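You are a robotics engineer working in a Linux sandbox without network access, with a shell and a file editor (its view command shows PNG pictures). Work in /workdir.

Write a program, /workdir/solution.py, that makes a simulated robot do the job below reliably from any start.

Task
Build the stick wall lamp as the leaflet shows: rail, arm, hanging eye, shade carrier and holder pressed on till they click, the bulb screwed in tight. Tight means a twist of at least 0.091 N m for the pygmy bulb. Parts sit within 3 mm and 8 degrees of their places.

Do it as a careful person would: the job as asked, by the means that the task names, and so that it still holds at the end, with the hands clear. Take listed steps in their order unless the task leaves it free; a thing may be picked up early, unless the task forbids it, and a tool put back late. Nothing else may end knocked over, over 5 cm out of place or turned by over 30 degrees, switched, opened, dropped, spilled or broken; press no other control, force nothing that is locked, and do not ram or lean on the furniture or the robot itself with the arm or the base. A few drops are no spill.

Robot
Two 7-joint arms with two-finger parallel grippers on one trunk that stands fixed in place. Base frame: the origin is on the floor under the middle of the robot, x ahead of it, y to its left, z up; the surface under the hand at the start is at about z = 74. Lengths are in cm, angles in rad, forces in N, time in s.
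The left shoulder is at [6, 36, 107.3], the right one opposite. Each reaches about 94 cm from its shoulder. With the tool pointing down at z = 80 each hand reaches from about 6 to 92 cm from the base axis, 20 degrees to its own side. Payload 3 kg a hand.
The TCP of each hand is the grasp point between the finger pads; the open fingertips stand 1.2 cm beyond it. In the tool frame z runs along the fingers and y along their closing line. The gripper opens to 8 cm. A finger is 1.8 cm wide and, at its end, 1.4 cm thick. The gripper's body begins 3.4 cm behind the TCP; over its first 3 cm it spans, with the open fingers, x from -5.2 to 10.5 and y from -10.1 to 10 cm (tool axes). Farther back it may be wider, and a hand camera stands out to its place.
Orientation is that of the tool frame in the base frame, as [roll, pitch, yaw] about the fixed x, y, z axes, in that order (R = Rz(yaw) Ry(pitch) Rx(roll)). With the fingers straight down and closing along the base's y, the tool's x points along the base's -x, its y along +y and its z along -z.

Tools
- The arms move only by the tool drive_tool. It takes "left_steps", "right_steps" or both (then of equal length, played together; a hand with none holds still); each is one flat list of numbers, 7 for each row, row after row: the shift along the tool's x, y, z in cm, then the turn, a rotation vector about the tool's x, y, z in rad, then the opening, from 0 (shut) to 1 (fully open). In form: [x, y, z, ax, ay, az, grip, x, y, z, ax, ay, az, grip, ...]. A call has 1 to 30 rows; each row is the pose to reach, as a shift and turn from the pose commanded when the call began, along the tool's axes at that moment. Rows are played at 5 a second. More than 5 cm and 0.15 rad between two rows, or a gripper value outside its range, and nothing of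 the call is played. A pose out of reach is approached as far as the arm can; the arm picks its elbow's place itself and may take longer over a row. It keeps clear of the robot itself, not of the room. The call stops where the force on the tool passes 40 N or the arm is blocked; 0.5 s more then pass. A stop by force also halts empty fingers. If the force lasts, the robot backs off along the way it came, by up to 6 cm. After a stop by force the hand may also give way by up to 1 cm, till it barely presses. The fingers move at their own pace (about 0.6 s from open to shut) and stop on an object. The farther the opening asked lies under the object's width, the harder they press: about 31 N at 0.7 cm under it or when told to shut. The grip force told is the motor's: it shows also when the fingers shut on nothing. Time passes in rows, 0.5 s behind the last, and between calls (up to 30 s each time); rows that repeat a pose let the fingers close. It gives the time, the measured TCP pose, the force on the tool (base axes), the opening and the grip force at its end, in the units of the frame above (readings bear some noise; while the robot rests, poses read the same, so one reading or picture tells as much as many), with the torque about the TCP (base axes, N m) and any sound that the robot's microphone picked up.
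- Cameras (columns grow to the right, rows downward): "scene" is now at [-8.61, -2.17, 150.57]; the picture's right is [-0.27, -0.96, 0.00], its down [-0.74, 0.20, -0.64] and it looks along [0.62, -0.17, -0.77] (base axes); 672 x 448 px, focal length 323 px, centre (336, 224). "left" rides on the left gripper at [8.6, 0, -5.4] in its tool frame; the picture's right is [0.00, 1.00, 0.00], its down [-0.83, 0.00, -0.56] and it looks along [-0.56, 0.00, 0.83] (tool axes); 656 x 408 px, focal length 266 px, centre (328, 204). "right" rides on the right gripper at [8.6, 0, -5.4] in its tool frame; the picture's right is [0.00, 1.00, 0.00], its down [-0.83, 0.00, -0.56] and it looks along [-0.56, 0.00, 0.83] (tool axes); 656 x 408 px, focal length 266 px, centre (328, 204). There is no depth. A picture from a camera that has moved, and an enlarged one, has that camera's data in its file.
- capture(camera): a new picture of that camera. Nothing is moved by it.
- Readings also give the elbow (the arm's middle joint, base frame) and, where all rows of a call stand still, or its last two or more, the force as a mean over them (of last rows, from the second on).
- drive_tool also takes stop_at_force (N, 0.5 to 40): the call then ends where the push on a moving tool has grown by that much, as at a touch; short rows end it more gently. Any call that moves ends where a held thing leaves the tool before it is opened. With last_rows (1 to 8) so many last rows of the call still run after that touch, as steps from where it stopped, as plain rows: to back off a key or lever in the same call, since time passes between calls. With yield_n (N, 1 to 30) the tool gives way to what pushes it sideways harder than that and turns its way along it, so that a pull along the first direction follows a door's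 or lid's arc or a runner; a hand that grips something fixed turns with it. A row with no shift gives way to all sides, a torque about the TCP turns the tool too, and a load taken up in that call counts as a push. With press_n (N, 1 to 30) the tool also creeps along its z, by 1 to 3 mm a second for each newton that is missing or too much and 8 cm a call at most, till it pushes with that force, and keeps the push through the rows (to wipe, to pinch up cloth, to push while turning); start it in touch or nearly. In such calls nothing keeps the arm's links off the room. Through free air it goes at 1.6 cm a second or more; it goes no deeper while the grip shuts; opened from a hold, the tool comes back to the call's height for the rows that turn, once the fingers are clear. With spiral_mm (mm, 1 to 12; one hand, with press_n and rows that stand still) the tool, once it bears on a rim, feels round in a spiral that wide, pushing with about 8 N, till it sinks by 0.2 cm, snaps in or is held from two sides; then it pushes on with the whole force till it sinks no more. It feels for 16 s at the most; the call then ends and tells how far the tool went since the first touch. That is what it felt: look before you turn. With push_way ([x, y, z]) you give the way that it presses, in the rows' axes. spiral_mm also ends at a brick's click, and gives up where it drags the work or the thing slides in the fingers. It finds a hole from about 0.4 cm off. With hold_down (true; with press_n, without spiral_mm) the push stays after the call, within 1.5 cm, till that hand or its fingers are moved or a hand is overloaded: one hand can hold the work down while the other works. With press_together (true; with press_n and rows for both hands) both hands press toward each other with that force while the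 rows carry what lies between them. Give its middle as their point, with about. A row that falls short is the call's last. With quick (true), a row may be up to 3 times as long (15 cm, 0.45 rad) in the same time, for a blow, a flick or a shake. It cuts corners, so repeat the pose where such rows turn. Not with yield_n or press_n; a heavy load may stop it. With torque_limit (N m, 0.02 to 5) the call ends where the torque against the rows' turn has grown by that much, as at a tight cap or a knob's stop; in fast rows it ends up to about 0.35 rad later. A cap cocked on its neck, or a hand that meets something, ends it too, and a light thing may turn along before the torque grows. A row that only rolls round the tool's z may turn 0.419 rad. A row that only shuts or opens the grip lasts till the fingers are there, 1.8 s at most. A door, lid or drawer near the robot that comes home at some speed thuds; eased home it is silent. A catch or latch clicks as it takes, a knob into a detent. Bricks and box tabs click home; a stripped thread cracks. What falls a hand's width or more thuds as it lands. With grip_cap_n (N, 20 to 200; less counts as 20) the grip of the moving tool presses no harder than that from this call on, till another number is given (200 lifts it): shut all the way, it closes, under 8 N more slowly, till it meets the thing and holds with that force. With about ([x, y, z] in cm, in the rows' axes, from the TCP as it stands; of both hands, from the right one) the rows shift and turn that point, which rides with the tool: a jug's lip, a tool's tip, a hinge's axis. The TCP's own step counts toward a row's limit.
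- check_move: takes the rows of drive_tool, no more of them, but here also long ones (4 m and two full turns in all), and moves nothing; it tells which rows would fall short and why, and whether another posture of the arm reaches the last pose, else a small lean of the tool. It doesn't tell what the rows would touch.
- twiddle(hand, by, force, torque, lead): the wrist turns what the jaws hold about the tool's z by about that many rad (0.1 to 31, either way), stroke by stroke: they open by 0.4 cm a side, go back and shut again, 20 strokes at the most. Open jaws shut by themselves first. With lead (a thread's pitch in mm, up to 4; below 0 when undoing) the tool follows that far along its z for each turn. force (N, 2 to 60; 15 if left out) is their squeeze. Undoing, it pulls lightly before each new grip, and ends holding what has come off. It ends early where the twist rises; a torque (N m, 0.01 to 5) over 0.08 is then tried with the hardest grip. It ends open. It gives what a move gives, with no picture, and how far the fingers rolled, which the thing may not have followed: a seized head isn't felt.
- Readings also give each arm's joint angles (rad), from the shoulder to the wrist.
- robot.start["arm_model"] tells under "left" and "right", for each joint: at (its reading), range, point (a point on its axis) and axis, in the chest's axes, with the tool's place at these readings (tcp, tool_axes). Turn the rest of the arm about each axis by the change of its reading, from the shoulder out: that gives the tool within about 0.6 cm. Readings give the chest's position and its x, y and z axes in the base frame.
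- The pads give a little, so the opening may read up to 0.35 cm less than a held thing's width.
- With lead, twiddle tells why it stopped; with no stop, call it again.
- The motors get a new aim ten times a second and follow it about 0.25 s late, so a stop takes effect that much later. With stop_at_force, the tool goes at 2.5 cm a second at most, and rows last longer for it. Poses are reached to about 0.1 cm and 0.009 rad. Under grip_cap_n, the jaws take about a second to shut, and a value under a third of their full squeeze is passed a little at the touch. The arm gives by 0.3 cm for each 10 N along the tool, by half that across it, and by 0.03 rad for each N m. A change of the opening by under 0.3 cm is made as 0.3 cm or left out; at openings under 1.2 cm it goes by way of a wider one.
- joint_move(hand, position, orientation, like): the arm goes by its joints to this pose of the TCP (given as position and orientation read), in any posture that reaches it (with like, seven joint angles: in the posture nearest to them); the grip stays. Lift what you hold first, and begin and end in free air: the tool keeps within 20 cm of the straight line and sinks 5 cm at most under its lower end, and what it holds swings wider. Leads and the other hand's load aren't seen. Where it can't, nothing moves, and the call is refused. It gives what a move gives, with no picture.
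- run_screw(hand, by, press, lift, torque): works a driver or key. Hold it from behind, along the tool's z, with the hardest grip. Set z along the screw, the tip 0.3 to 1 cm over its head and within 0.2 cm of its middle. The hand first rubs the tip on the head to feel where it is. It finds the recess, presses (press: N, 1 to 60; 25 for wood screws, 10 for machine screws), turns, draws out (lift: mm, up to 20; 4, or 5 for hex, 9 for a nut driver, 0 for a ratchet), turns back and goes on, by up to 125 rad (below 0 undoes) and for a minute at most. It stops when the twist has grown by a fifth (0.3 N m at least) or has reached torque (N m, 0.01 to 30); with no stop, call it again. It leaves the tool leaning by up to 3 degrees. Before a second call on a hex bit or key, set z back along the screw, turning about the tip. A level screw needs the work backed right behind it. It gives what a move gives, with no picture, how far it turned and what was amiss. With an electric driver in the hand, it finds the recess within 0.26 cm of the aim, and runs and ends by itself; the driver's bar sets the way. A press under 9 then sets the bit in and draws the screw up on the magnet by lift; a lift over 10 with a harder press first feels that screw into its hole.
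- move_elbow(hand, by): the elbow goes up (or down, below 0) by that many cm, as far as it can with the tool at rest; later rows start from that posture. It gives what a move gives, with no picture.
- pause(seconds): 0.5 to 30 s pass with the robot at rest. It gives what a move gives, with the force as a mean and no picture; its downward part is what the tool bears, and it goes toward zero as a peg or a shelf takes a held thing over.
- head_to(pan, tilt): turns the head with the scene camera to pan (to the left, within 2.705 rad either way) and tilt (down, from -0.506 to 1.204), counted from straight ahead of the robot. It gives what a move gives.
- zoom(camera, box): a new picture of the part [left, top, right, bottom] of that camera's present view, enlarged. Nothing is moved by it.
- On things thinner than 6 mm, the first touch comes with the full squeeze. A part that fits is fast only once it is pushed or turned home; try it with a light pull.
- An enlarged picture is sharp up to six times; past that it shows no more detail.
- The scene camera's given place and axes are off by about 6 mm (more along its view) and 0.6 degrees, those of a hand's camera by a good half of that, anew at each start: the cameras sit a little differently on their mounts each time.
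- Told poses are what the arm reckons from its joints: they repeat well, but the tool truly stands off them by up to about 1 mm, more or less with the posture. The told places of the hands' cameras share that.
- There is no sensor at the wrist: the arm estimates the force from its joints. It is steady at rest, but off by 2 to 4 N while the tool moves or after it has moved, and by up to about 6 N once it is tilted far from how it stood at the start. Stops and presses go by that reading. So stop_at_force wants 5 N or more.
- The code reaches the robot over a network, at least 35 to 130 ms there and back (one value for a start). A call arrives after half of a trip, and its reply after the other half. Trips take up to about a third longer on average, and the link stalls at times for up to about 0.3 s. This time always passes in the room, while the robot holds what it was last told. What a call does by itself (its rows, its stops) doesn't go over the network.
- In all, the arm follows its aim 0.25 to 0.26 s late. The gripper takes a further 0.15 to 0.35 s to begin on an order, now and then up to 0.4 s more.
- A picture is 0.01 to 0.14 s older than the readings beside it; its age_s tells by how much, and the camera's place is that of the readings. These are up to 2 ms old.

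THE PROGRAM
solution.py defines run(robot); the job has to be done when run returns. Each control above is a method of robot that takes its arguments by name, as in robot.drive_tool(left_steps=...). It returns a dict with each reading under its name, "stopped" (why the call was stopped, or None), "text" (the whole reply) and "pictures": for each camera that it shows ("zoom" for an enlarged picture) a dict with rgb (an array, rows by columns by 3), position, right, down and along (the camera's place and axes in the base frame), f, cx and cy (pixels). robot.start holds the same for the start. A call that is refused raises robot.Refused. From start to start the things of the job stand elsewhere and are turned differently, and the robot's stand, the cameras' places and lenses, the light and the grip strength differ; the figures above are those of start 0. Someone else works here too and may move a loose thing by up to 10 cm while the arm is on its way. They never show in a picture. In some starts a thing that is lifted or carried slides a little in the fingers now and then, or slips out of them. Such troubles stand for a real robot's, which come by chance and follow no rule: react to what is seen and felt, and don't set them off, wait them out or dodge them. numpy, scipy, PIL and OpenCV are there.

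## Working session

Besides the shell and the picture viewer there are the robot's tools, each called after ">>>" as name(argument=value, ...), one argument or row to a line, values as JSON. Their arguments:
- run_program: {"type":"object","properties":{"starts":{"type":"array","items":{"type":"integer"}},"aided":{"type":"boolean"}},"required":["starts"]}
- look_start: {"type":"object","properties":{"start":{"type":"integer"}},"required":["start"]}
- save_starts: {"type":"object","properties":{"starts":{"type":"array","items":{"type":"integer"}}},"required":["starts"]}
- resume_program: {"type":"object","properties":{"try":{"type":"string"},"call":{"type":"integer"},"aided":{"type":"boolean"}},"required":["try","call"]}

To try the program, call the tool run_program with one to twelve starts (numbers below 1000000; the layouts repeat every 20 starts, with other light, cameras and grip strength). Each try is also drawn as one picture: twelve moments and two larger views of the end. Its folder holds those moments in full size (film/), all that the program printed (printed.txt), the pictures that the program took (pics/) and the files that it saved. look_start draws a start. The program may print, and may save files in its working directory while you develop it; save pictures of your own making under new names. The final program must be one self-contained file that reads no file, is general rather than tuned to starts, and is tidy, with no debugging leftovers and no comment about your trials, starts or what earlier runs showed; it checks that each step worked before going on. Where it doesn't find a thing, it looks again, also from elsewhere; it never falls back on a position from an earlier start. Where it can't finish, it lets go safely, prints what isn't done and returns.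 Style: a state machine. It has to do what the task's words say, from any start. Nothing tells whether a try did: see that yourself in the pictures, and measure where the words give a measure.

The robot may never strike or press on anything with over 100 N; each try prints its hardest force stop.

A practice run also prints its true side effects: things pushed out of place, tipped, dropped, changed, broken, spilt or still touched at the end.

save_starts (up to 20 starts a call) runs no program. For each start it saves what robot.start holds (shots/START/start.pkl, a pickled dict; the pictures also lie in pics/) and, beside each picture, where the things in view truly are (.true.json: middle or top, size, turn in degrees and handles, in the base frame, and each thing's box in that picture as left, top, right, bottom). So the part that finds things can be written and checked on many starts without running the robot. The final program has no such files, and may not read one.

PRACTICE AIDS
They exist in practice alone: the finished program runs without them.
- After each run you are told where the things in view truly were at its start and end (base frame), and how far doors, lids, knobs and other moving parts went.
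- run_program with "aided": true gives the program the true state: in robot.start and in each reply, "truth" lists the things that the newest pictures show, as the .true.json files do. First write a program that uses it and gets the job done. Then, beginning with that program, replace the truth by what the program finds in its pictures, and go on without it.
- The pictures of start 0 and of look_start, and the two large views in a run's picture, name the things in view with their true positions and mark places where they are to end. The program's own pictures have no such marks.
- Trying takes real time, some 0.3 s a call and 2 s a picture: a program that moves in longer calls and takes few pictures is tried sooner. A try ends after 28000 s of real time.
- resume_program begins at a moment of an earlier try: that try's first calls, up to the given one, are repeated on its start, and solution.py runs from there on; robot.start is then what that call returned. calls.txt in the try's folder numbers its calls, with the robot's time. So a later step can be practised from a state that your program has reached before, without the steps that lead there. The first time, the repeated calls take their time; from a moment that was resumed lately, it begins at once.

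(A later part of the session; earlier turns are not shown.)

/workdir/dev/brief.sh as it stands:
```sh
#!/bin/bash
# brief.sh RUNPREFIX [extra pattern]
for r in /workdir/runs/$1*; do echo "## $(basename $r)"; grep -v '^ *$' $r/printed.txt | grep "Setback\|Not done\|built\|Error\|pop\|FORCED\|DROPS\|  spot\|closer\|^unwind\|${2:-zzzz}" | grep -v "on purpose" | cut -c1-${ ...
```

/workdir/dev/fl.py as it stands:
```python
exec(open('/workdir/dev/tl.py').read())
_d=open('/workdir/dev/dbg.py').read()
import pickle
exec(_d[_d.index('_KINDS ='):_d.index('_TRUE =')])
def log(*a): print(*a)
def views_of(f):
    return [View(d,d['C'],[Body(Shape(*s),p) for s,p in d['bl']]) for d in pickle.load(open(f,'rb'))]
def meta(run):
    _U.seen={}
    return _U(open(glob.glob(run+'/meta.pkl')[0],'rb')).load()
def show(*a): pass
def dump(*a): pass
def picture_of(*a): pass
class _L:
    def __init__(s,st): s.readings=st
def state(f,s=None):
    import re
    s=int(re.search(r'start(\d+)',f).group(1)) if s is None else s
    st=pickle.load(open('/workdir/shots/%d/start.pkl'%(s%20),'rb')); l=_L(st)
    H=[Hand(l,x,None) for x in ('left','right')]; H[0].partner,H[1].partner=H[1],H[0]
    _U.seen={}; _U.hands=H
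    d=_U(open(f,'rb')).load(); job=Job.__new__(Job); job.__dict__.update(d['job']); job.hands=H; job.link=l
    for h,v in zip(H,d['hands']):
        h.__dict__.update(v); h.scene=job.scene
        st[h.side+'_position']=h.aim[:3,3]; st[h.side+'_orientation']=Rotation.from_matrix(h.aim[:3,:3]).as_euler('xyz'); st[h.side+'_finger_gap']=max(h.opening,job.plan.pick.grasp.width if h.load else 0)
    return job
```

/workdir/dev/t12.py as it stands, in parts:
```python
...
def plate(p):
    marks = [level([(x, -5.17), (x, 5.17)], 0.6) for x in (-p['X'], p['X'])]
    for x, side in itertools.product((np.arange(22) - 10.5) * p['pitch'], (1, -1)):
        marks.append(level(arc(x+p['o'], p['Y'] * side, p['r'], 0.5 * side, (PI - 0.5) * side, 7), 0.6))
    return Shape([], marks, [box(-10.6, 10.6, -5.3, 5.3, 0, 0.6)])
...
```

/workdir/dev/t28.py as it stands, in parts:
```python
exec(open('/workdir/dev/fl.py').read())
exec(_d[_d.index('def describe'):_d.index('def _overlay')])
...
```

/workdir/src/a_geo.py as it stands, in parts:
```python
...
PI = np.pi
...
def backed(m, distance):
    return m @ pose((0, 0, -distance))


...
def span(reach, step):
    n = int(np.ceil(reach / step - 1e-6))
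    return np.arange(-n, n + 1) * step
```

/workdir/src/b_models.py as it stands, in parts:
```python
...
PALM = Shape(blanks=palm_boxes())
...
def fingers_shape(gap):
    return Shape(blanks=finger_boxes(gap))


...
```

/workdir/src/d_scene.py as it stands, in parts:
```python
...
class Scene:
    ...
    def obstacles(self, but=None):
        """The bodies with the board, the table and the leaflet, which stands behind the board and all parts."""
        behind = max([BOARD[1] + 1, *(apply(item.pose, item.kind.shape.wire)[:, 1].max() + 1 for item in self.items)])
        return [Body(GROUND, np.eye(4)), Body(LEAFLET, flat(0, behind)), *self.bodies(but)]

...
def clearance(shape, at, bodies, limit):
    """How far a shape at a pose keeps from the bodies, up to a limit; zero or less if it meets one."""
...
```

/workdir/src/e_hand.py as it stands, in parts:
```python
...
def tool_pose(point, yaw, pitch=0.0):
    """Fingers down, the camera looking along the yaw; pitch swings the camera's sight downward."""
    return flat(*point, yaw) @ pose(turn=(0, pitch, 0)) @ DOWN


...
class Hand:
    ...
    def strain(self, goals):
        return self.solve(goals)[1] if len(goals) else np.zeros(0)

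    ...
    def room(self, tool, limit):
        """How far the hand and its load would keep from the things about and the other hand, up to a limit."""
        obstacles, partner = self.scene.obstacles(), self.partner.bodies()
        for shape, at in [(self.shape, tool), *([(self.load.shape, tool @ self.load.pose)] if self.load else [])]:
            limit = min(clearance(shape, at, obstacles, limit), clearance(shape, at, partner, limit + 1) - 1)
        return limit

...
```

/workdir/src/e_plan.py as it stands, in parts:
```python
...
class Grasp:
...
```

>>> run_program(
  starts=[27,28,29,30,31,32],
  aided=true,
)

```text
start 27: the program ran to its end; ended at 1663 s after 1073 calls; force stops 0; side effects: none; picture: runs/037_start27/film.png
truly, at the start (base frame, cm): slatted back plate middle [46.6, -2.1, 76.6], turned -90.0 degrees; triangle brace middle [45.1, 16.4, 79.1], turned -90.0 degrees; triangle brace middle [52.1, 16.4, 79.1], turned -90.0 degrees; drum shade middle [50.0, -31.6, 81.6], turned -90.0 degrees; notched rail middle [36.1, 18.5, 77.2], turned -90.0 degrees; forked arm middle [50.6, 26.9, 81.8], turned -90.0 degrees; hanging eye middle [40.2, 29.2, 76.5], turned -90.0 degrees; shade carrier middle [37.0, -21.0, 77.2], turned -90.0 degrees; ribbed bulb holder middle [49.0, -21.1, 78.1], turned -90.0 degrees; pygmy bulb middle [37.0, -31.5, 79.1], turned -90.0 degrees; green craft board middle [44.6, -2.1, 76.1], turned -90.0 degrees; stick wall lamp leaflet middle [78.0, 7.4, 87.3], turned -89.0 degrees
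truly, at the end (base frame, cm): slatted back plate middle [46.4, -2.1, 76.6], turned -91.0 degrees; triangle brace middle [44.9, 4.0, 79.7], turned -91.0 degrees; triangle brace middle [47.7, 3.9, 79.7], turned -91.0 degrees; drum shade middle [46.4, 2.0, 94.5], turned -91.0 degrees; notched rail middle [46.4, -0.8, 77.0], turned -91.0 degrees; forked arm middle [46.5, 2.0, 82.5], turned -91.0 degrees; hanging eye middle [46.6, 9.0, 77.1], turned -91.0 degrees; shade carrier middle [46.5, 2.0, 88.5], turned -91.0 degrees; ribbed bulb holder middle [46.5, 2.0, 91.1], turned -90.0 degrees; pygmy bulb middle [46.5, 2.0, 94.3], turned 137.0 degrees
ray([ 0.005,  0.034,  0.013,  0.134, -0.002,  0.003]), '0.77/59') lamp [ 0.001  1.773 -0.013] 0.68
Setback: the braces cannot be reached
Not done: the last check of the braces
-------------------------------------------------------------------------------------------------------------------------------------------------------------------------------------------------------------------------------------------------------------------------------------------------------------------------------------------------------------------------------------------------------------------------------------------------------------------------------------------------------------------------------------------------------------------------------------------------------------------------------------------------------------------------------------------------------------------------------------------------------------------------------------------------------------------------------------------------------------------------------------------------------------------------------------------------------------------------------------------------------------------------------------------------------------------------------------------------------------------------------------------------------------------------------------------------------------------------------------------------------------------------------------------------------------------------------------------------------------------------------------------------------------------------------------------------------------------------------------------------------------------------------------------------------------------------------------------------------------------------------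-------------------------------------------------------------------------------------------------------------------------------------------------------------------------------------------------------------------------------------------------------------------------------------------------------------------------------------------------------------------------------------------------------------------------------------------------------------------------------------------------------------------------------------------------------------------------------------------------------------------------------------------------------------------------------------------------------------------------------------------------------------
real time 1329 cpu 423

start 28: the program ran to its end; ended at 1583 s after 1102 calls; force stops 0; side effects: none; picture: runs/037_start28/film.png
truly, at the start (base frame, cm): slatted back plate middle [47.9, -2.5, 76.6], turned -93.0 degrees; triangle brace middle [47.3, 16.0, 79.1], turned -93.0 degrees; triangle brace middle [54.3, 15.7, 79.1], turned -93.0 degrees; drum shade middle [50.0, -32.2, 81.6], turned -93.0 degrees; notched rail middle [38.4, 18.4, 77.2], turned -93.0 degrees; forked arm middle [53.3, 26.2, 81.8], turned -93.0 degrees; hanging eye middle [42.9, 29.0, 76.5], turned -93.0 degrees; shade carrier middle [37.5, -21.1, 77.2], turned -93.0 degrees; ribbed bulb holder middle [49.5, -21.6, 78.1], turned -93.0 degrees; pygmy bulb middle [37.0, -31.6, 79.1], turned -93.0 degrees; stick wall lamp leaflet middle [77.7, -9.8, 87.3], turned -89.0 degrees; green craft board middle [45.9, -2.5, 76.1], turned -93.0 degrees
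truly, at the end (base frame, cm): slatted back plate middle [48.0, -2.6, 76.6], turned -94.0 degrees; triangle brace middle [47.2, 3.5, 79.7], turned -94.0 degrees; triangle brace middle [50.0, 3.3, 79.7], turned -94.0 degrees; drum shade middle [48.2, 1.4, 94.5], turned -96.0 degrees; notched rail middle [48.1, -1.3, 77.0], turned -94.0 degrees; forked arm middle [48.3, 1.4, 82.5], turned -94.0 degrees; hanging eye middle [48.8, 8.4, 77.1], turned -94.0 degrees; shade carrier middle [48.3, 1.4, 88.5], turned -96.0 degrees; ribbed bulb holder middle [48.3, 1.4, 91.1], turned -94.0 degrees; stick wall lamp leaflet middle [77.7, -9.8, 87.3], turned -89.0 degrees
ray([ 0.03 ,  0.008, -0.014, -0.002,  0.004,  0.005]), '0.78/60') lamp [ 0.036  2.075 -0.024] 0.70
Setback: the braces cannot be reached
Not done: the last check of the braces
-----------------------------------------------------------------------------------------------------------------------------------------------------------------------------------------------------------------------------------------------------------------------------------------------------------------------------------------------------------------------------------------------------------------------------------------------------------------------------------------------------------------------------------------------------------------------------------------------------------------------------------------------------------------------------------------------------------------------------------------------------------------------------------------------------------------------------------------------------------------------------------------------------------------------------------------------------------------------------------------------------------------------------------------------------------------------------------------------------------------------------------------------------------------------------------------------------------------------------------------------------------------------------------------------------------------------------------------------------------------------------------------------------------------------------------------------------------------------------------------------------------------------------------------------------------------------------------------------------------------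---------------------------------------------------------------------------------------------------------------------------------------------------------------------------------------------------------------------------------------------------------------------------------------------------------------------------------------------------------------------------------------------------------------------------------------------------------------------------------------------------------------------------------------------------------------------------------------------------------------------------------------------------------------------------------------------------------------------------------------------------------------------------
real time 1179 cpu 283

start 29: the program ran to its end; ended at 1506 s after 1058 calls; force stops 0; side effects: none; picture: runs/037_start29/film.png
truly, at the start (base frame, cm): slatted back plate middle [56.5, -2.8, 76.6], turned -92.0 degrees; triangle brace middle [55.5, 15.7, 79.1], turned -92.0 degrees; triangle brace middle [62.5, 15.6, 79.1], turned -92.0 degrees; drum shade middle [59.2, -32.4, 81.6], turned -92.0 degrees; notched rail middle [46.5, 18.0, 77.2], turned -92.0 degrees; forked arm middle [61.2, 26.1, 81.8], turned -92.0 degrees; hanging eye middle [50.8, 28.6, 76.5], turned -92.0 degrees; shade carrier middle [46.4, -21.5, 77.2], turned -92.0 degrees; ribbed bulb holder middle [58.4, -21.9, 78.1], turned -92.0 degrees; pygmy bulb middle [46.2, -32.0, 79.1], turned -92.0 degrees; green craft board middle [54.5, -2.7, 76.1], turned -92.0 degrees; stick wall lamp leaflet middle [88.9, -8.0, 87.3], turned -71.0 degrees
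truly, at the end (base frame, cm): slatted back plate middle [56.5, -2.9, 76.6], turned -92.0 degrees; triangle brace middle [55.1, 3.1, 79.7], turned -92.0 degrees; triangle brace middle [57.9, 3.1, 79.7], turned -92.0 degrees; drum shade middle [56.6, 1.2, 94.5], turned -92.0 degrees; notched rail middle [56.6, -1.6, 77.0], turned -92.0 degrees; forked arm middle [56.7, 1.1, 82.5], turned -92.0 degrees; hanging eye middle [56.9, 8.1, 77.1], turned -92.0 degrees; shade carrier middle [56.7, 1.1, 88.5], turned -92.0 degrees; ribbed bulb holder middle [56.7, 1.1, 91.1], turned -91.0 degrees
ray([ 0.096,  0.047,  0.009,  0.136, -0.005,  0.004]), '0.77/59') lamp [-0.011  1.994 -0.003] 0.67
Setback: the braces cannot be reached
Not done: the last check of the braces
------------------------------------------------------------------------------------------------------------------------------------------------------------------------------------------------------------------------------------------------------------------------------------------------------------------------------------------------------------------------------------------------------------------------------------------------------------------------------------------------------------------------------------------------------------------------------------------------------------------------------------------------------------------------------------------------------------------------------------------------------------------------------------------------------------------------------------------------------------------------------------------------------------------------------------------------------------------------------------------------------------------------------------------------------------------------------------------------------------------------------------------------------------------------------------------------------------------------------------------------------------------------------------------------------------------------------------------------------------------------------------------------------------------------------------------------------------------------------------------------------------------------------------------------------------------------------------------------------------------------------------------------------------------------------------------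--------------------------------------------------------------------------------------------------------------------------------------------------------------------------------------------------------------------------------------------------------------------------------------------------------------------------------------------------------------------------------------------------------------------------------------------------------------------------------------------------------------------------------------------------------------------------------------------------------------------------------------------------------------------------------------------------
real time 1161 cpu 279

start 30: the program ran to its end; ended at 728 s after 508 calls; force stops 0; side effects: none; picture: runs/037_start30/film.png
truly, at the start (base frame, cm): slatted back plate middle [51.4, 3.0, 76.6], turned -90.0 degrees; triangle brace middle [49.9, 21.5, 79.1], turned -90.0 degrees; triangle brace middle [56.9, 21.5, 79.1], turned -90.0 degrees; drum shade middle [54.9, -26.5, 81.6], turned -90.0 degrees; notched rail middle [40.9, 23.5, 77.2], turned -90.0 degrees; forked arm middle [55.4, 32.0, 81.8], turned -90.0 degrees; hanging eye middle [44.9, 34.2, 76.5], turned -90.0 degrees; shade carrier middle [41.9, -16.0, 77.2], turned -90.0 degrees; ribbed bulb holder middle [53.9, -16.0, 78.1], turned -90.0 degrees; pygmy bulb middle [41.9, -26.5, 79.1], turned -90.0 degrees; green craft board middle [49.4, 3.0, 76.1], turned -90.0 degrees; stick wall lamp leaflet middle [80.7, 10.0, 87.3], turned -101.0 degrees
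truly, at the end (base frame, cm): slatted back plate middle [51.4, 3.0, 76.6], turned -90.0 degrees; triangle brace middle [50.3, 9.0, 79.7], turned -90.0 degrees; triangle brace middle [52.7, 9.0, 79.7], turned -90.0 degrees; drum shade middle [51.5, 7.0, 94.5], turned -90.0 degrees; notched rail middle [51.4, 4.3, 77.0], turned -90.0 degrees; forked arm middle [51.5, 7.0, 82.5], turned -90.0 degrees; hanging eye middle [51.5, 14.1, 77.1], turned -90.0 degrees; shade carrier middle [51.5, 7.0, 88.5], turned -89.0 degrees; ribbed bulb holder middle [51.5, 7.0, 91.1], turned 0.0 degrees; pygmy bulb middle [51.5, 7.0, 94.3], turned 136.0 degrees; green craft board middle [49.4, 3.0, 76.1], turned -90.0 degrees
12, -0.008, -0.035,  0.003, -0.002, -0.002]), '0.77/32') (array([ 0.022,  0.027, -0.013,  0.006,  0.001,  0.004]), '0.73/37') lamp [-0.035  2.021 -0.005] 0.70
The lamp is built.
--------------------------------------------------------------------------------------------------------------------------------------------------------------------------------------------------------------------------------------------------------------------------------------------------------------------------------------------------------------------------------------------------------------------------------------------------------------------------------------------------------------------------------------------------------------------------------------------------------------------------------------------------------------------------------------------------------------------------------------------------------------------------------------------------------------------------------------------------------------------------------------------------------------------------------------------------------------------------------------------------------------------------------------------------------------------------------------------------------------------------------------------------------------------------------------------------------------------------------------------------------------------------------------------------------------------------------------------------------------------------------------------------------------------------------------------------------------------------------------------------------------------------------------------------------------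------------------------------------------------------------------------------------------------------------------------------------------------------------------------------------------------------------------------------------------------------------------------------------------------------------------------------------------------------------------------------------------------------------------------------------------------------------------------------------------------------------------------------------------------------------------------------------------------------------------------------------------------------------------------------------------------------------------------------------------------------------------------------------------------------------------------------
real time 598 cpu 87

start 31: the program ran to its end; ended at 440 s after 277 calls; force stops 0; side effects: wl rail is still touched; picture: runs/037_start31/film.png
truly, at the start (base frame, cm): slatted back plate middle [47.1, 0.1, 76.6], turned -93.0 degrees; triangle brace middle [46.4, 18.7, 79.1], turned -93.0 degrees; triangle brace middle [53.4, 18.4, 79.1], turned -93.0 degrees; drum shade middle [49.3, -29.5, 81.6], turned -93.0 degrees; notched rail middle [37.5, 21.1, 77.2], turned -93.0 degrees; forked arm middle [52.4, 28.9, 81.8], turned -93.0 degrees; hanging eye middle [42.0, 31.6, 76.5], turned -93.0 degrees; shade carrier middle [36.8, -18.4, 77.2], turned -93.0 degrees; ribbed bulb holder middle [48.7, -18.9, 78.1], turned -93.0 degrees; pygmy bulb middle [36.3, -28.9, 79.1], turned -93.0 degrees; green craft board middle [45.1, 0.2, 76.1], turned -93.0 degrees
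truly, at the end (base frame, cm): slatted back plate middle [47.1, 0.1, 76.6], turned -93.0 degrees; triangle brace middle [46.4, 18.7, 79.1], turned -93.0 degrees; triangle brace middle [53.4, 18.4, 79.1], turned -93.0 degrees; drum shade middle [49.3, -29.5, 81.6], turned -93.0 degrees; notched rail middle [44.6, 19.5, 80.0], turned -89.0 degrees; forked arm middle [52.4, 28.9, 81.8], turned -93.0 degrees; hanging eye middle [42.0, 31.6, 76.5], turned -93.0 degrees; shade carrier middle [36.8, -18.4, 77.2], turned -93.0 degrees; ribbed bulb holder middle [48.7, -18.9, 78.1], turned -93.0 degrees; pygmy bulb middle [36.3, -28.9, 79.1], turned -93.0 degrees; green craft board middle [45.1, 0.2, 76.1], turned -93.0 degrees; stick wall lamp leaflet middle [79.2, 6.7, 87.3], turned -97.0 degrees
"solution.py", line 1579, in open_places
    holds += [hold] * (room > 2.5)
             ~~~~~~~^~~~~~~~~~~~~~
TypeError: can't multiply sequence by non-int of type 'numpy.bool'
------------------------------------------------------------------------------------------------------------------------------------------------------------------------------------------------------------------------------------------------------------------------------------------------------------------------------------------------------------------------------------------------------------------------------------------------------------------------------------------------------------------------------------------------------------------------------------------------------------------------------------------------------------------------------------------------------------------------------------------------------------------------------------------------------------------------------------------------------------------------------------------------------------------------------------------------------------------------------------------------------------------------------------------------------------------------------------------------------------------------------------------------------------------------------------------------------------------------------------------------------------------------------------------------------------------------------------------------------------------------------------------------------------------------------------------------------------------------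--------------------------------------------------------------------------------------------------------------------------------------------------------------------------------------------------------------------------------------------------------------------------------------------------------------------------------------------------------------------------------------------------------------------------------------------------------------------------------------------------------------------------------------------------------------------------------------------------------------------------------------------------------------------------------------------------------------------------------------------------------------------------------------------------------------------------------------------------------------------------------------------------------------------
real time 331 cpu 90

start 32: the program ran to its end; ended at 580 s after 400 calls; force stops 0; side effects: none; picture: runs/037_start32/film.png
truly, at the start (base frame, cm): slatted back plate middle [53.1, -11.3, 76.6], turned -93.0 degrees; triangle brace middle [52.5, 7.2, 79.1], turned -93.0 degrees; triangle brace middle [59.5, 6.9, 79.1], turned -93.0 degrees; drum shade middle [55.0, -41.0, 81.6], turned -93.0 degrees; notched rail middle [43.7, 9.7, 77.2], turned -93.0 degrees; forked arm middle [58.6, 17.4, 81.8], turned -93.0 degrees; hanging eye middle [48.2, 20.2, 76.5], turned -93.0 degrees; shade carrier middle [42.6, -29.8, 77.2], turned -93.0 degrees; ribbed bulb holder middle [54.6, -30.4, 78.1], turned -93.0 degrees; pygmy bulb middle [42.0, -40.3, 79.1], turned -93.0 degrees; stick wall lamp leaflet middle [82.1, -12.6, 87.3], turned -98.0 degrees; green craft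 board middle [51.1, -11.2, 76.1], turned -93.0 degrees
truly, at the end (base frame, cm): slatted back plate middle [52.9, -11.3, 76.6], turned -93.0 degrees; triangle brace middle [52.0, -5.2, 79.7], turned -93.0 degrees; triangle brace middle [54.4, -5.3, 79.7], turned -93.0 degrees; drum shade middle [53.1, -7.3, 94.5], turned -92.0 degrees; notched rail middle [53.0, -10.0, 77.0], turned -93.0 degrees; forked arm middle [53.1, -7.3, 82.5], turned -94.0 degrees; hanging eye middle [53.5, -0.2, 77.1], turned -93.0 degrees; shade carrier middle [53.1, -7.2, 88.5], turned -91.0 degrees; ribbed bulb holder middle [53.1, -7.3, 91.1], turned -89.0 degrees; pygmy bulb middle [53.1, -7.3, 94.3], turned 128.0 degrees; green craft board middle [51.1, -11.2, 76.1], turned -93.0 degrees
02,  0.018, -0.019,  0.007, -0.004,  0.001]), '0.81/31') (array([-0.013, -0.006, -0.016,  0.003,  0.006,  0.006]), '0.79/37') lamp [-0.102  1.786 -0.002] 0.66
The lamp is built.
---------------------------------------------------------------------------------------------------------------------------------------------------------------------------------------------------------------------------------------------------------------------------------------------------------------------------------------------------------------------------------------------------------------------------------------------------------------------------------------------------------------------------------------------------------------------------------------------------------------------------------------------------------------------------------------------------------------------------------------------------------------------------------------------------------------------------------------------------------------------------------------------------------------------------------------------------------------------------------------------------------------------------------------------------------------------------------------------------------------------------------------------------------------------------------------------------------------------------------------------------------------------------------------------------------------------------------------------------------------------------------------------------------------------------------------------------------------------------------------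-----------------------------------------------------------------------------------------------------------------------------------------------------------------------------------------------------------------------------------------------------------------------------------------------------------------------------------------------------------------------------------------------------------------------------------------------------------------------------------------------------------------------------------------------------------------------------------------------------------------------------------------------------------------------------------------------------------------------------------------------------------------------------------------------------------------------------------------------------------------------------------------------------
real time 511 cpu 67
```

```bash
cd /workdir && dev/brief.sh 037 | head -80; grep -v '^ *$' runs/037_start31/printed.txt | cut -c1-220 | head -50
```

```text
## 037_start27
 1 unwind right [ 1.068 -0.08  -0.248  2.716  1.676  0.082 -1.854] 0.0 2.5
 1 unwind right [ 1.721 -0.119 -0.894  2.709  1.672  0.01  -1.876] 0.0 2.5
 3 Setback: the braces cannot be reached
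 1 Setback: the braces do not stay upright
 3 Setback: the braces cannot be reached
 1 Setback: the braces do not stay upright
 3 Setback: the braces cannot be reached
 1 Setback: the braces do not stay upright
 1 Setback: the braces cannot be reached
 1 Not done: the last check of the braces
## 037_start28
 1 unwind right [ 0.768 -0.052  0.044  2.69   1.693  0.082 -1.827] 0.0 2.5
 1 unwind right [ 1.407 -0.061 -0.593  2.688  1.684  0.049 -1.841] 0.0 2.5
 1 unwind right [ 1.29   0.003 -0.379  2.627  1.733  0.033 -1.784] 0.0 2.5
 1 unwind right [ 0.88   0.171  0.037  2.459  1.805  0.023 -1.855] 0.0 2.5
 3 Setback: the braces cannot be reached
 1 Setback: the braces do not stay upright
 3 Setback: the braces cannot be reached
 1 Setback: the braces do not stay upright
 3 Setback: the braces cannot be reached
 1 Setback: the braces do not stay upright
 1 Setback: the braces cannot be reached
 1 Not done: the last check of the braces
## 037_start29
 3 Setback: the braces cannot be reached
 1 Setback: the braces do not stay upright
 3 Setback: the braces cannot be reached
 1 Setback: the braces do not stay upright
 3 Setback: the braces cannot be reached
 1 Setback: the braces do not stay upright
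 1 Setback: the braces cannot be reached
 1 Not done: the last check of the braces
## 037_start30
 1 unwind right [ 0.538  0.159  0.248  2.485  1.62   0.084 -1.845] 0.0 2.5
 1 Setback: the holder slipped out of the right hand
 1   spot [16.  0.  0.] 4 (array([16.564,  1.923,  1.502,  0.959, -1.406,  1.154]), '0.64/105')
 1   closer [16.561  1.903  1.501 -0.405 -2.146  2.19 ] 0.65/206
 1 The lamp is built.
## 037_start31
 1 unwind right [ 1.005  0.059 -0.175  2.595  1.908  0.084 -2.03 ] 0.0 2.5
 1 Setback: the rail slipped out of the left hand
 1   spot [-15.2  -6.4   0. ] 4 (array([-16.8  ,  -6.467,   0.034,   0.019,  -0.   ,  -0.001]), '0.79/175')
 1   closer [-16.8    -6.457   0.014   0.016  -0.     -0.001] 0.81/349
 1 Setback: the rail is not where it was
 1 unwind right [ 0.251 -0.36   0.862  2.911  1.812  0.068 -1.37 ] 0.0 2.5
 1   spot [-20.4  -1.6   0. ] 4 (array([-19.329,  -1.211,  -0.034,   0.058,   0.001,   0.068]), '0.76/157')
 1   closer [-19.331  -1.222  -0.001   0.05    0.001   0.068] 0.77/312
 1 TypeError: can't multiply sequence by non-int of type 'numpy.bool'
## 037_start32
 1 The lamp is built.
calib left 4 [45.052  0.189 75.885  0.     0.001 -1.614] [-0.062  0.017  0.629  0.002  0.     0.002] 1.5726396442816482
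calib right 4 [45.093  0.229 75.964  0.     0.001 -1.615] [-0.242 -0.045 -0.276 -0.002 -0.004  0.001] 0.6891810881509575
  standing 0.99 0.60/772 [-0.     1.997  0.   ]
  standing 0.99 0.64/284 [-20.5    -8.503  -0.   ]
  standing 0.98 0.74/246 [-18.493   0.486  -0.001]
  standing 0.86 0.76/232 [-18.5     7.491   0.001]
  standing 0.90 0.51/256 [-29.004   5.996  -0.002]
  standing 0.71 0.18/224 [29.605 -7.106  0.891]
  standing 0.96 0.70/86 [-30.003  -4.497  -0.002]
  standing 0.89 0.28/130 [-17.434   0.465  -3.093]
  standing 0.89 0.33/132 [-20.503   0.469  -3.109]
  standing 0.88 0.39/90 [-29.982  -4.501   3.126]
  standing 0.99 0.74/414 [19.002 -7.501 -1.57 ]
  standing 0.87 0.23/295 [29.75   5.076  2.975]
  standing 0.99 0.68/225 [18.999  4.486  1.573]
  standing 0.88 0.25/184 [29.772 -7.469 -0.599]
  standing 0.84 0.17/185 [-28.949   5.641  -1.716]
  standing 0.97 0.66/128 [29.5   -7.51   1.472]
  standing 0.90 0.24/154 [19.039  4.26   1.643]
  standing 0.86 0.22/126 [-29.147   5.908   3.066]
  standing 0.81 0.56/979 [29.509  5.487 -0.789]
===== rail 56.2
plan left c1.7 lean 0.15 sw 0.97 w 0.95 at [0.  0.  1.6] -> left c0.5 lean 0.15 sw 0.97 w 0.95 at [0.  0.  1.6] 
sight [-0.019  0.038 -0.003  0.     0.     0.   ] 0.85/38
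at [ 0.006  0.011 -0.001  0.     0.003  0.002] False 0.24999999999999944
gap 0.9 for 0.95
unwind right [ 1.005  0.059 -0.175  2.595  1.908  0.084 -2.03 ] 0.0 2.5
   stopped stopped in row 5 (left hand): the held thing left the tool; the commanded pose is now the measured one
Setback: the rail slipped out of the left hand
calib left 4 [45.059  0.192 75.85   0.     0.001 -1.614] [-0.078  0.009  0.646  0.002  0.     0.002] 1.6154068303200066
calib right 4 [45.098  0.223 75.986  0.     0.001 -1.615] [-0.25  -0.029 -0.294 -0.002 -0.004  0.001] 0.799568730857711
search: lamp [-0.004  2.002  0.007  0.001 -0.001 -0.   ] 0.60
   shade carrier 0.75/376 [0.003 0.001 0.001 0.    0.    0.   ]
   brace 0.75/245 [-0.    -0.004  0.01   0.     0.     0.001]
   holder 0.69/216 [ 0.001  0.001 -0.003  0.     0.    -0.005]
   hanging eye 0.70/86 [ 0.003 -0.003  0.017  0.     0.    -0.001]
   bulb 0.67/127 [ 0.     0.003  0.011  0.     0.    -0.019]
   brace 0.75/229 [ 0.001 -0.002  0.013  0.     0.    -0.002]
   arm 0.54/195 [ 0.009 -0.    -0.011  0.     0.     0.006]
   shade 0.57/976 [-0.001 -0.    -0.004  0.     0.     0.001]
===== rail 174.6
hunt rail [-11.431  -3.551   4.177] [[-15.2, -6.4, 0.0], [-11.4, -3.6, 0.0], [-21.2, -6.4, 0.0], [-9.6, -7.6, 0.0], [-26.8, -13.2, 0.0], [-32.8, -13.2, 0.0], [-9.2, -22.0, -1.9]]
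  spot [-15.2  -6.4   0. ] 4 (array([-16.8  ,  -6.467,   0.034,   0.019,  -0.   ,  -0.001]), '0.79/175')
  closer [-16.8    -6.457   0.014   0.016  -0.     -0.001] 0.81/349
===== rail 257.7
   CHANGE call 165 notched rail [44.6, 19.5, 76.4] -89.0 0 was [39.4, 17.3, 76.4] -93.0 0
plan left c5.0 lean 0.45 sw 0.97 w 0.95 at [2.6 0.  1.7] -> left c3.8 lean 0.45 sw 0.97 w 0.95 at [2.6 0.  1.7] 
sight [-0.262 -0.146  0.002  0.     0.     0.001] 0.30/34
Setback: the rail is not where it was
unwind right [ 0.251 -0.36   0.862  2.911  1.812  0.068 -1.37 ] 0.0 2.5
```

```bash
cd /workdir && ls runs/037_start27/*.pkl | head -70 | xargs -n1 basename | tr '\n' ' '; grep -n "inspect\|straighten\|=====" runs/037_start27/printed.txt | cut -c1-260 | head -24; grep -v '^ *$' runs/037_start31/printed.txt | cut -c1-220 | sed -n 50,80p
```

```text
st_000_0_survey.pkl st_042_0_approach.pkl st_052_0_pick.pkl st_056_0_carry.pkl st_060_0_align.pkl st_064_0_insert.pkl st_065_0_press.pkl st_069_0_release.pkl st_074_1_approach.pkl st_084_1_pick.pkl st_088_1_carry.pkl st_099_1_align.pkl st_1006_9_review.pkl st_1012_9_recover.pkl st_1012_9_straighten.pkl st_1013_9_search.pkl st_103_1_insert.pkl st_105_1_release.pkl st_1060_9_review.pkl st_1066_9_straighten.pkl st_1067_9_give_up.pkl st_110_2_review.pkl st_116_2_approach.pkl st_131_2_pick.pkl st_135_2_carry.pkl st_139_2_align.pkl st_143_2_insert.pkl st_144_2_release.pkl st_149_3_review.pkl st_155_3_approach.pkl st_165_3_pick.pkl st_169_3_carry.pkl st_173_3_align.pkl st_177_3_insert.pkl st_178_3_press.pkl st_180_3_release.pkl st_185_4_approach.pkl st_197_4_pick.pkl st_201_4_carry.pkl st_207_4_align.pkl st_211_4_insert.pkl st_213_4_press.pkl st_214_4_align.pkl st_218_4_insert.pkl st_220_4_press.pkl st_222_4_release.pkl st_227_5_approach.pkl st_237_5_pick.pkl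 st_241_5_carry.pkl st_247_5_align.pkl st_251_5_insert.pkl st_255_5_press.pkl st_257_5_release.pkl st_262_6_approach.pkl st_274_6_pick.pkl st_278_6_carry.pkl st_287_6_align.pkl st_291_6_insert.pkl st_293_6_press.pkl st_295_6_release.pkl st_300_7_approach.pkl st_311_7_pick.pkl st_315_7_carry.pkl st_320_7_align.pkl st_324_7_insert.pkl st_325_7_release.pkl st_330_8_steady.pkl st_348_8_tighten.pkl st_365_8_approach.pkl st_377_8_pick.pkl 22:===== rail 49.9
34:inspect (array([0.014, 0.004, 0.009, 0.007, 0.001, 0.   ]), '0.78/58') lamp [ 0.052  1.966 -0.007] 0.70
35:===== brace 108.5
45:inspect (array([ 0.016, -0.024, -0.04 ,  0.   ,  0.002, -0.002]), '0.87/39') lamp [ 0.058  1.94  -0.004] 0.75
46:inspect (array([ 0.027, -0.036, -0.034, -0.001,  0.004, -0.   ]), '0.81/64') lamp [-0.005  1.928 -0.005] 0.75
47:===== brace 155.9
56:inspect (array([-0.023,  0.005, -0.025, -0.001, -0.001, -0.   ]), '0.81/55') lamp [ 0.07   1.956 -0.002] 0.74
57:inspect (array([ 0.025, -0.037, -0.017,  0.   ,  0.004,  0.002]), '0.79/62') (array([-0.008, -0.01 , -0.025, -0.001,  0.002,  0.003]), '0.79/63') lamp [-0.016  1.939 -0.003] 0.77
58:===== arm 199.3
68:inspect (array([-0.004, -0.016,  0.015, -0.001,  0.001,  0.003]), '0.73/120') lamp [ 0.057  1.95  -0.004] 0.71
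69:===== hanging eye 237.3
85:inspect (array([-0.023, -0.008,  0.026,  0.002,  0.011,  0.003]), '0.76/29') lamp [ 0.048  1.999 -0.006] 0.77
86:===== shade carrier 287.6
99:inspect (array([ 0.037, -0.012,  0.025,  0.001,  0.005, -0.003]), '0.78/113') lamp [ 0.03   2.006 -0.01 ] 0.69
100:===== holder 330.2
112:inspect (array([0.004, 0.   , 0.052, 0.006, 0.001, 0.002]), '0.79/51') lamp [-0.015  2.017 -0.009] 0.74
113:===== bulb 374.4
122:inspect (array([-0.022, -0.015, -0.059, -0.009,  0.018,  0.   ]), '0.68/24') lamp [ 0.04   1.757 -0.011] 0.66
131:===== shade 520.7
141:inspect (array([ 0.026, -0.034, -0.019, -0.001,  0.   , -0.002]), '0.81/196') lamp [ 0.015  1.818 -0.015] 0.69
142:inspect (array([ 0.027, -0.009, -0.03 , -0.001,  0.001,  0.001]), '0.75/33') (array([ 0.01 ,  0.049,  0.006,  0.134, -0.001,  0.006]), '0.80/37') lamp [-0.029  1.875 -0.013] 0.70
147:inspect (array([-0.005, -0.012, -0.01 ,  0.   ,  0.006,  0.002]), '0.76/41') (array([-0.001,  0.035,  0.026,  0.132, -0.   ,  0.   ]), '0.73/57') lamp [-0.079  1.8   -0.013] 0.68
152:inspect (array([ 0.042, -0.006, -0.041, -0.   , -0.002, -0.003]), '0.75/42') (array([ 0.005,  0.047, -0.003,  0.135, -0.005, -0.001]), '0.74/59') lamp [ 0.015  1.837 -0.014] 0.66
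157:inspect (array([ 0.057, -0.005, -0.019, -0.   , -0.002, -0.004]), '0.80/39') (array([ 0.013,  0.029,  0.031,  0.133, -0.001,  0.002]), '0.67/56') lamp [ 0.004  1.835 -0.013] 0.67
unwind right [ 0.251 -0.36   0.862  2.911  1.812  0.068 -1.37 ] 0.0 2.5
calib left 4 [45.066  0.192 75.906  0.001  0.002 -1.614] [-0.082  0.029  0.588  0.002  0.     0.002] 1.469050775697203
calib right 4 [45.079  0.235 75.957  0.     0.001 -1.615] [-0.242 -0.037 -0.268 -0.002 -0.004  0.001] 0.6693358998640937
search: lamp [-0.002  1.999  0.006  0.001 -0.001  0.   ] 0.59
   shade carrier 0.76/366 [-0.004 -0.    -0.     0.     0.    -0.001]
   brace 0.69/246 [-0.008 -0.001  0.003  0.     0.     0.   ]
   holder 0.69/238 [-0.004  0.     0.009  0.     0.     0.002]
   hanging eye 0.72/86 [0.002 0.    0.009 0.    0.    0.007]
   bulb 0.67/128 [ 0.004  0.003  0.004  0.     0.    -0.028]
   brace 0.76/221 [ 0.006 -0.005  0.004  0.     0.     0.001]
   arm 0.54/215 [-0.009  0.002 -0.002  0.     0.     0.016]
   shade 0.56/971 [ 0.003 -0.003  0.003  0.     0.    -0.   ]
   rail 0.16/235 [-0.16   0.058 -0.017  0.     0.     0.002]
===== rail 339.5
hunt rail [-16.8    -6.457   0.014] [[-20.4, -1.6, 0.0], [-16.8, -6.5, 0.0], [-14.8, -0.4, 0.0], [-26.0, -0.4, 0.0], [-26.8, -13.2, 0.0], [-32.8, -13.2, 0.0], [-9.6, -22.0, -1.9]]
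  spot [-20.4  -1.6   0. ] 4 (array([-19.329,  -1.211,  -0.034,   0.058,   0.001,   0.068]), '0.76/157')
  closer [-19.331  -1.222  -0.001   0.05    0.001   0.068] 0.77/312
===== rail 420.3
plan left c4.5 lean 0.05 sw 0.90 w 0.93 at [-4.6  0.   1.3] -> None 
sight [ 0.034 -0.023  0.008  0.     0.     0.001] 0.87/25
at [-0.017 -0.037 -0.015  0.    -0.005  0.002] True -0.023274095249533132
gap 0.95 for 0.93
Traceback (most recent call last):
  File "solution.py", line 2251, in g
    try: return f(self)
                ~^^^^^^
  File "solution.py", line 1967, in set_down
    holds = open_places(hand, self.plan.pick.at)
  File "solution.py", line 1579, in open_places
    holds += [hold] * (room > 2.5)
             ~~~~~~~^~~~~~~~~~~~~~
```

```bash
cd /workdir && cat > dev/t29.py <<'EOF'
exec(open('/workdir/dev/fl.py').read())
f=sorted(glob.glob('/workdir/runs/037_start27/st_*_straighten.pkl'))[0]
job=state(f); scene=job.scene; hand=job.worker
print(f,hand.side)
for x,z in ((-5.4, 4.7), (-5.9, 4.0), (-6.4, 3.4)):
  for yaw in (0,PI):
    for pitch in span(1.35,0.15):
        g=Grasp(backed(tool_pose((x, 0, z), yaw, pitch), 0.6), 2.9, 5.0, -z); t=scene.plate@g.pose
        a=[round(min(clearance(s,backed(t,b),scene.obstacles(),2) for b in (0,2,4,7)),2) for s in (fingers_shape(5.0),PALM)]
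        if min(a)>0:
            h=hand; 
            print(x,z,round(yaw,1),round(pitch,2),a,hand.strain([t,backed(t,7)]).round(1), round(hand.room(backed(t,7),3),2))
EOF
python3 dev/t29.py; grep -n -A8 "inspect.*0.134" runs/037_start27/printed.txt | cut -c1-250 | head -20
```

```text
/workdir/runs/037_start27/st_1012_9_straighten.pkl left
-5.4 4.7 3.1 1.35 [np.float64(1.11), np.float64(0.02)] [1.1 1.1] 1.39
-5.9 4.0 3.1 1.2 [np.float64(1.11), np.float64(0.24)] [1.1 1.1] 2.64
-6.4 3.4 3.1 1.2 [np.float64(1.11), np.float64(0.08)] [1.1 1.1] 2.04
142:inspect (array([ 0.027, -0.009, -0.03 , -0.001,  0.001,  0.001]), '0.75/33') (array([ 0.01 ,  0.049,  0.006,  0.134, -0.001,  0.006]), '0.80/37') lamp [-0.029  1.875 -0.013] 0.70
143-Setback: the braces cannot be reached
144-calib left 4 [44.64  -2.159 76.023  0.    -0.    -1.573] [ 0.174  0.145 -0.417  0.002  0.004 -0.002] 1.6076519375840674
145-calib right 4 [44.629 -2.099 75.956 -0.001  0.    -1.576] [-0.116  0.032 -0.424  0.003  0.001  0.001] 1.0593365063911415
146-search: lamp [-0.018  1.831  0.024  0.002 -0.002 -0.016] 0.49
147-inspect (array([-0.005, -0.012, -0.01 ,  0.   ,  0.006,  0.002]), '0.76/41') (array([-0.001,  0.035,  0.026,  0.132, -0.   ,  0.   ]), '0.73/57') lamp [-0.079  1.8   -0.013] 0.68
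148-Setback: the braces cannot be reached
149-calib left 4 [44.633 -2.154 75.966 -0.    -0.    -1.574] [ 0.19   0.139 -0.337  0.002  0.004 -0.002] 1.1319662142006552
150-calib right 4 [44.631 -2.12  75.904 -0.002  0.    -1.577] [-0.115  0.013 -0.377  0.003  0.001  0.001] 1.0035949681523857
--
167:inspect (array([ 0.04 , -0.008, -0.017,  0.001, -0.   , -0.001]), '0.78/41') (array([ 0.01 ,  0.037,  0.02 ,  0.134, -0.001,  0.   ]), '0.74/57') lamp [-0.056  1.79  -0.013] 0.68
168-Setback: the braces cannot be reached
169-calib left 4 [44.63  -2.167 76.025  0.    -0.    -1.574] [ 0.175  0.138 -0.403  0.002  0.004 -0.001] 1.737751364776069
170-calib right 4 [44.617 -2.116 75.904 -0.002  0.    -1.577] [-0.107 -0.019 -0.38   0.004  0.001  0.002] 1.2553347116144424
171-search: lamp [-0.02   1.831  0.026  0.002 -0.001 -0.013] 0.50
172-inspect (array([ 0.063, -0.004, -0.045,  0.   , -0.005, -0.003]), '0.74/42') (array([-0.   ,  0.041,  0.002,  0.136, -0.003,  0.001]), '0.75/59') lamp [-0.022  1.797 -0.014] 0.67
173-Setback: the braces cannot be reached
174-calib left 4 [44.663 -2.152 76.07   0.    -0.    -1.572] [ 0.172  0.161 -0.467  0.002  0.004 -0.003] 1.7717626007977494
175-calib right 4 [44.632 -2.116 75.917 -0.001  0.    -1.577] [-0.11  -0.005 -0.385  0.003  0.001  0.001] 0.9623301435037926
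--
```

```bash
cd /workdir && cat > dev/t29.py <<'EOF'
exec(open('/workdir/dev/fl.py').read())
f=sorted(glob.glob('/workdir/runs/037_start27/st_*_straighten.pkl'))[0]
job=state(f); scene=job.scene; hand=job.worker
for back in (0.6,1.0):
  for x,z in ((-4.9,5.4),(-5.4, 4.7), (-5.9, 4.0), (-6.4, 3.4),(-6.9,2.7)):
    row=[]
    for pitch in np.arange(0.9,1.5,0.05):
        t=scene.plate@backed(tool_pose((x, 0, z), PI, pitch), back)
        row.append(min(clearance(PALM,backed(t,b),scene.obstacles(),2) for b in (0,2,4,7)))
    print(back,x,z,np.round(row,2))
EOF
python3 dev/t29.py; grep -h "^straighten" runs/03[3-5]*/printed.txt | head
```

```text
0.6 -4.9 5.4 [-1.03 -0.53 -1.03 -0.61 -0.07 -0.   -0.56 -0.06  0.46  0.44  0.21 -0.01]
0.6 -5.4 4.7 [-0.54 -0.4  -0.66 -0.27 -0.19 -0.58 -0.02  0.35  0.33  0.02 -0.2  -0.48]
0.6 -5.9 4.0 [-1.03 -1.1  -0.91 -0.3  -0.65 -0.05  0.24 -0.   -0.26 -0.04 -0.34 -0.57]
0.6 -6.4 3.4 [-1.36 -1.02 -0.41 -0.77 -0.25  0.13  0.08 -0.16 -0.29 -0.6  -0.89 -1.17]
0.6 -6.9 2.7 [-0.89 -0.52 -0.8  -0.    0.01 -0.02 -0.35 -0.68 -0.99 -1.3  -1.47 -1.49]
1.0 -4.9 5.4 [-0.93 -0.29 -0.77 -0.34 -1.03 -0.67 -0.04  0.23  0.84  0.75  0.4   0.09]
1.0 -5.4 4.7 [-0.27 -0.29 -0.47 -0.07 -0.   -0.34  0.11  0.73  0.43  0.11 -0.11 -0.4 ]
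1.0 -5.9 4.0 [-1.03 -0.87 -0.58 -0.89 -0.38 -0.01  0.42  0.07 -0.17 -0.04 -0.38 -0.53]
1.0 -6.4 3.4 [-1.31 -0.7  -0.08 -0.55 -0.05  0.49  0.45  0.07 -0.2  -0.51 -0.82 -1.13]
1.0 -6.9 2.7 [-0.81 -0.2  -0.61 -0.02  0.32 -0.02 -0.24 -0.55 -0.89 -1.21 -1.48 -1.49]
straighten [-6.033  0.073  4.789 -2.45   0.004 -1.961]
straighten [-6.091  0.051  4.847  2.458  0.001  1.954]
straighten [-5.985 -0.014  4.888 -2.454 -0.002 -1.959]
```

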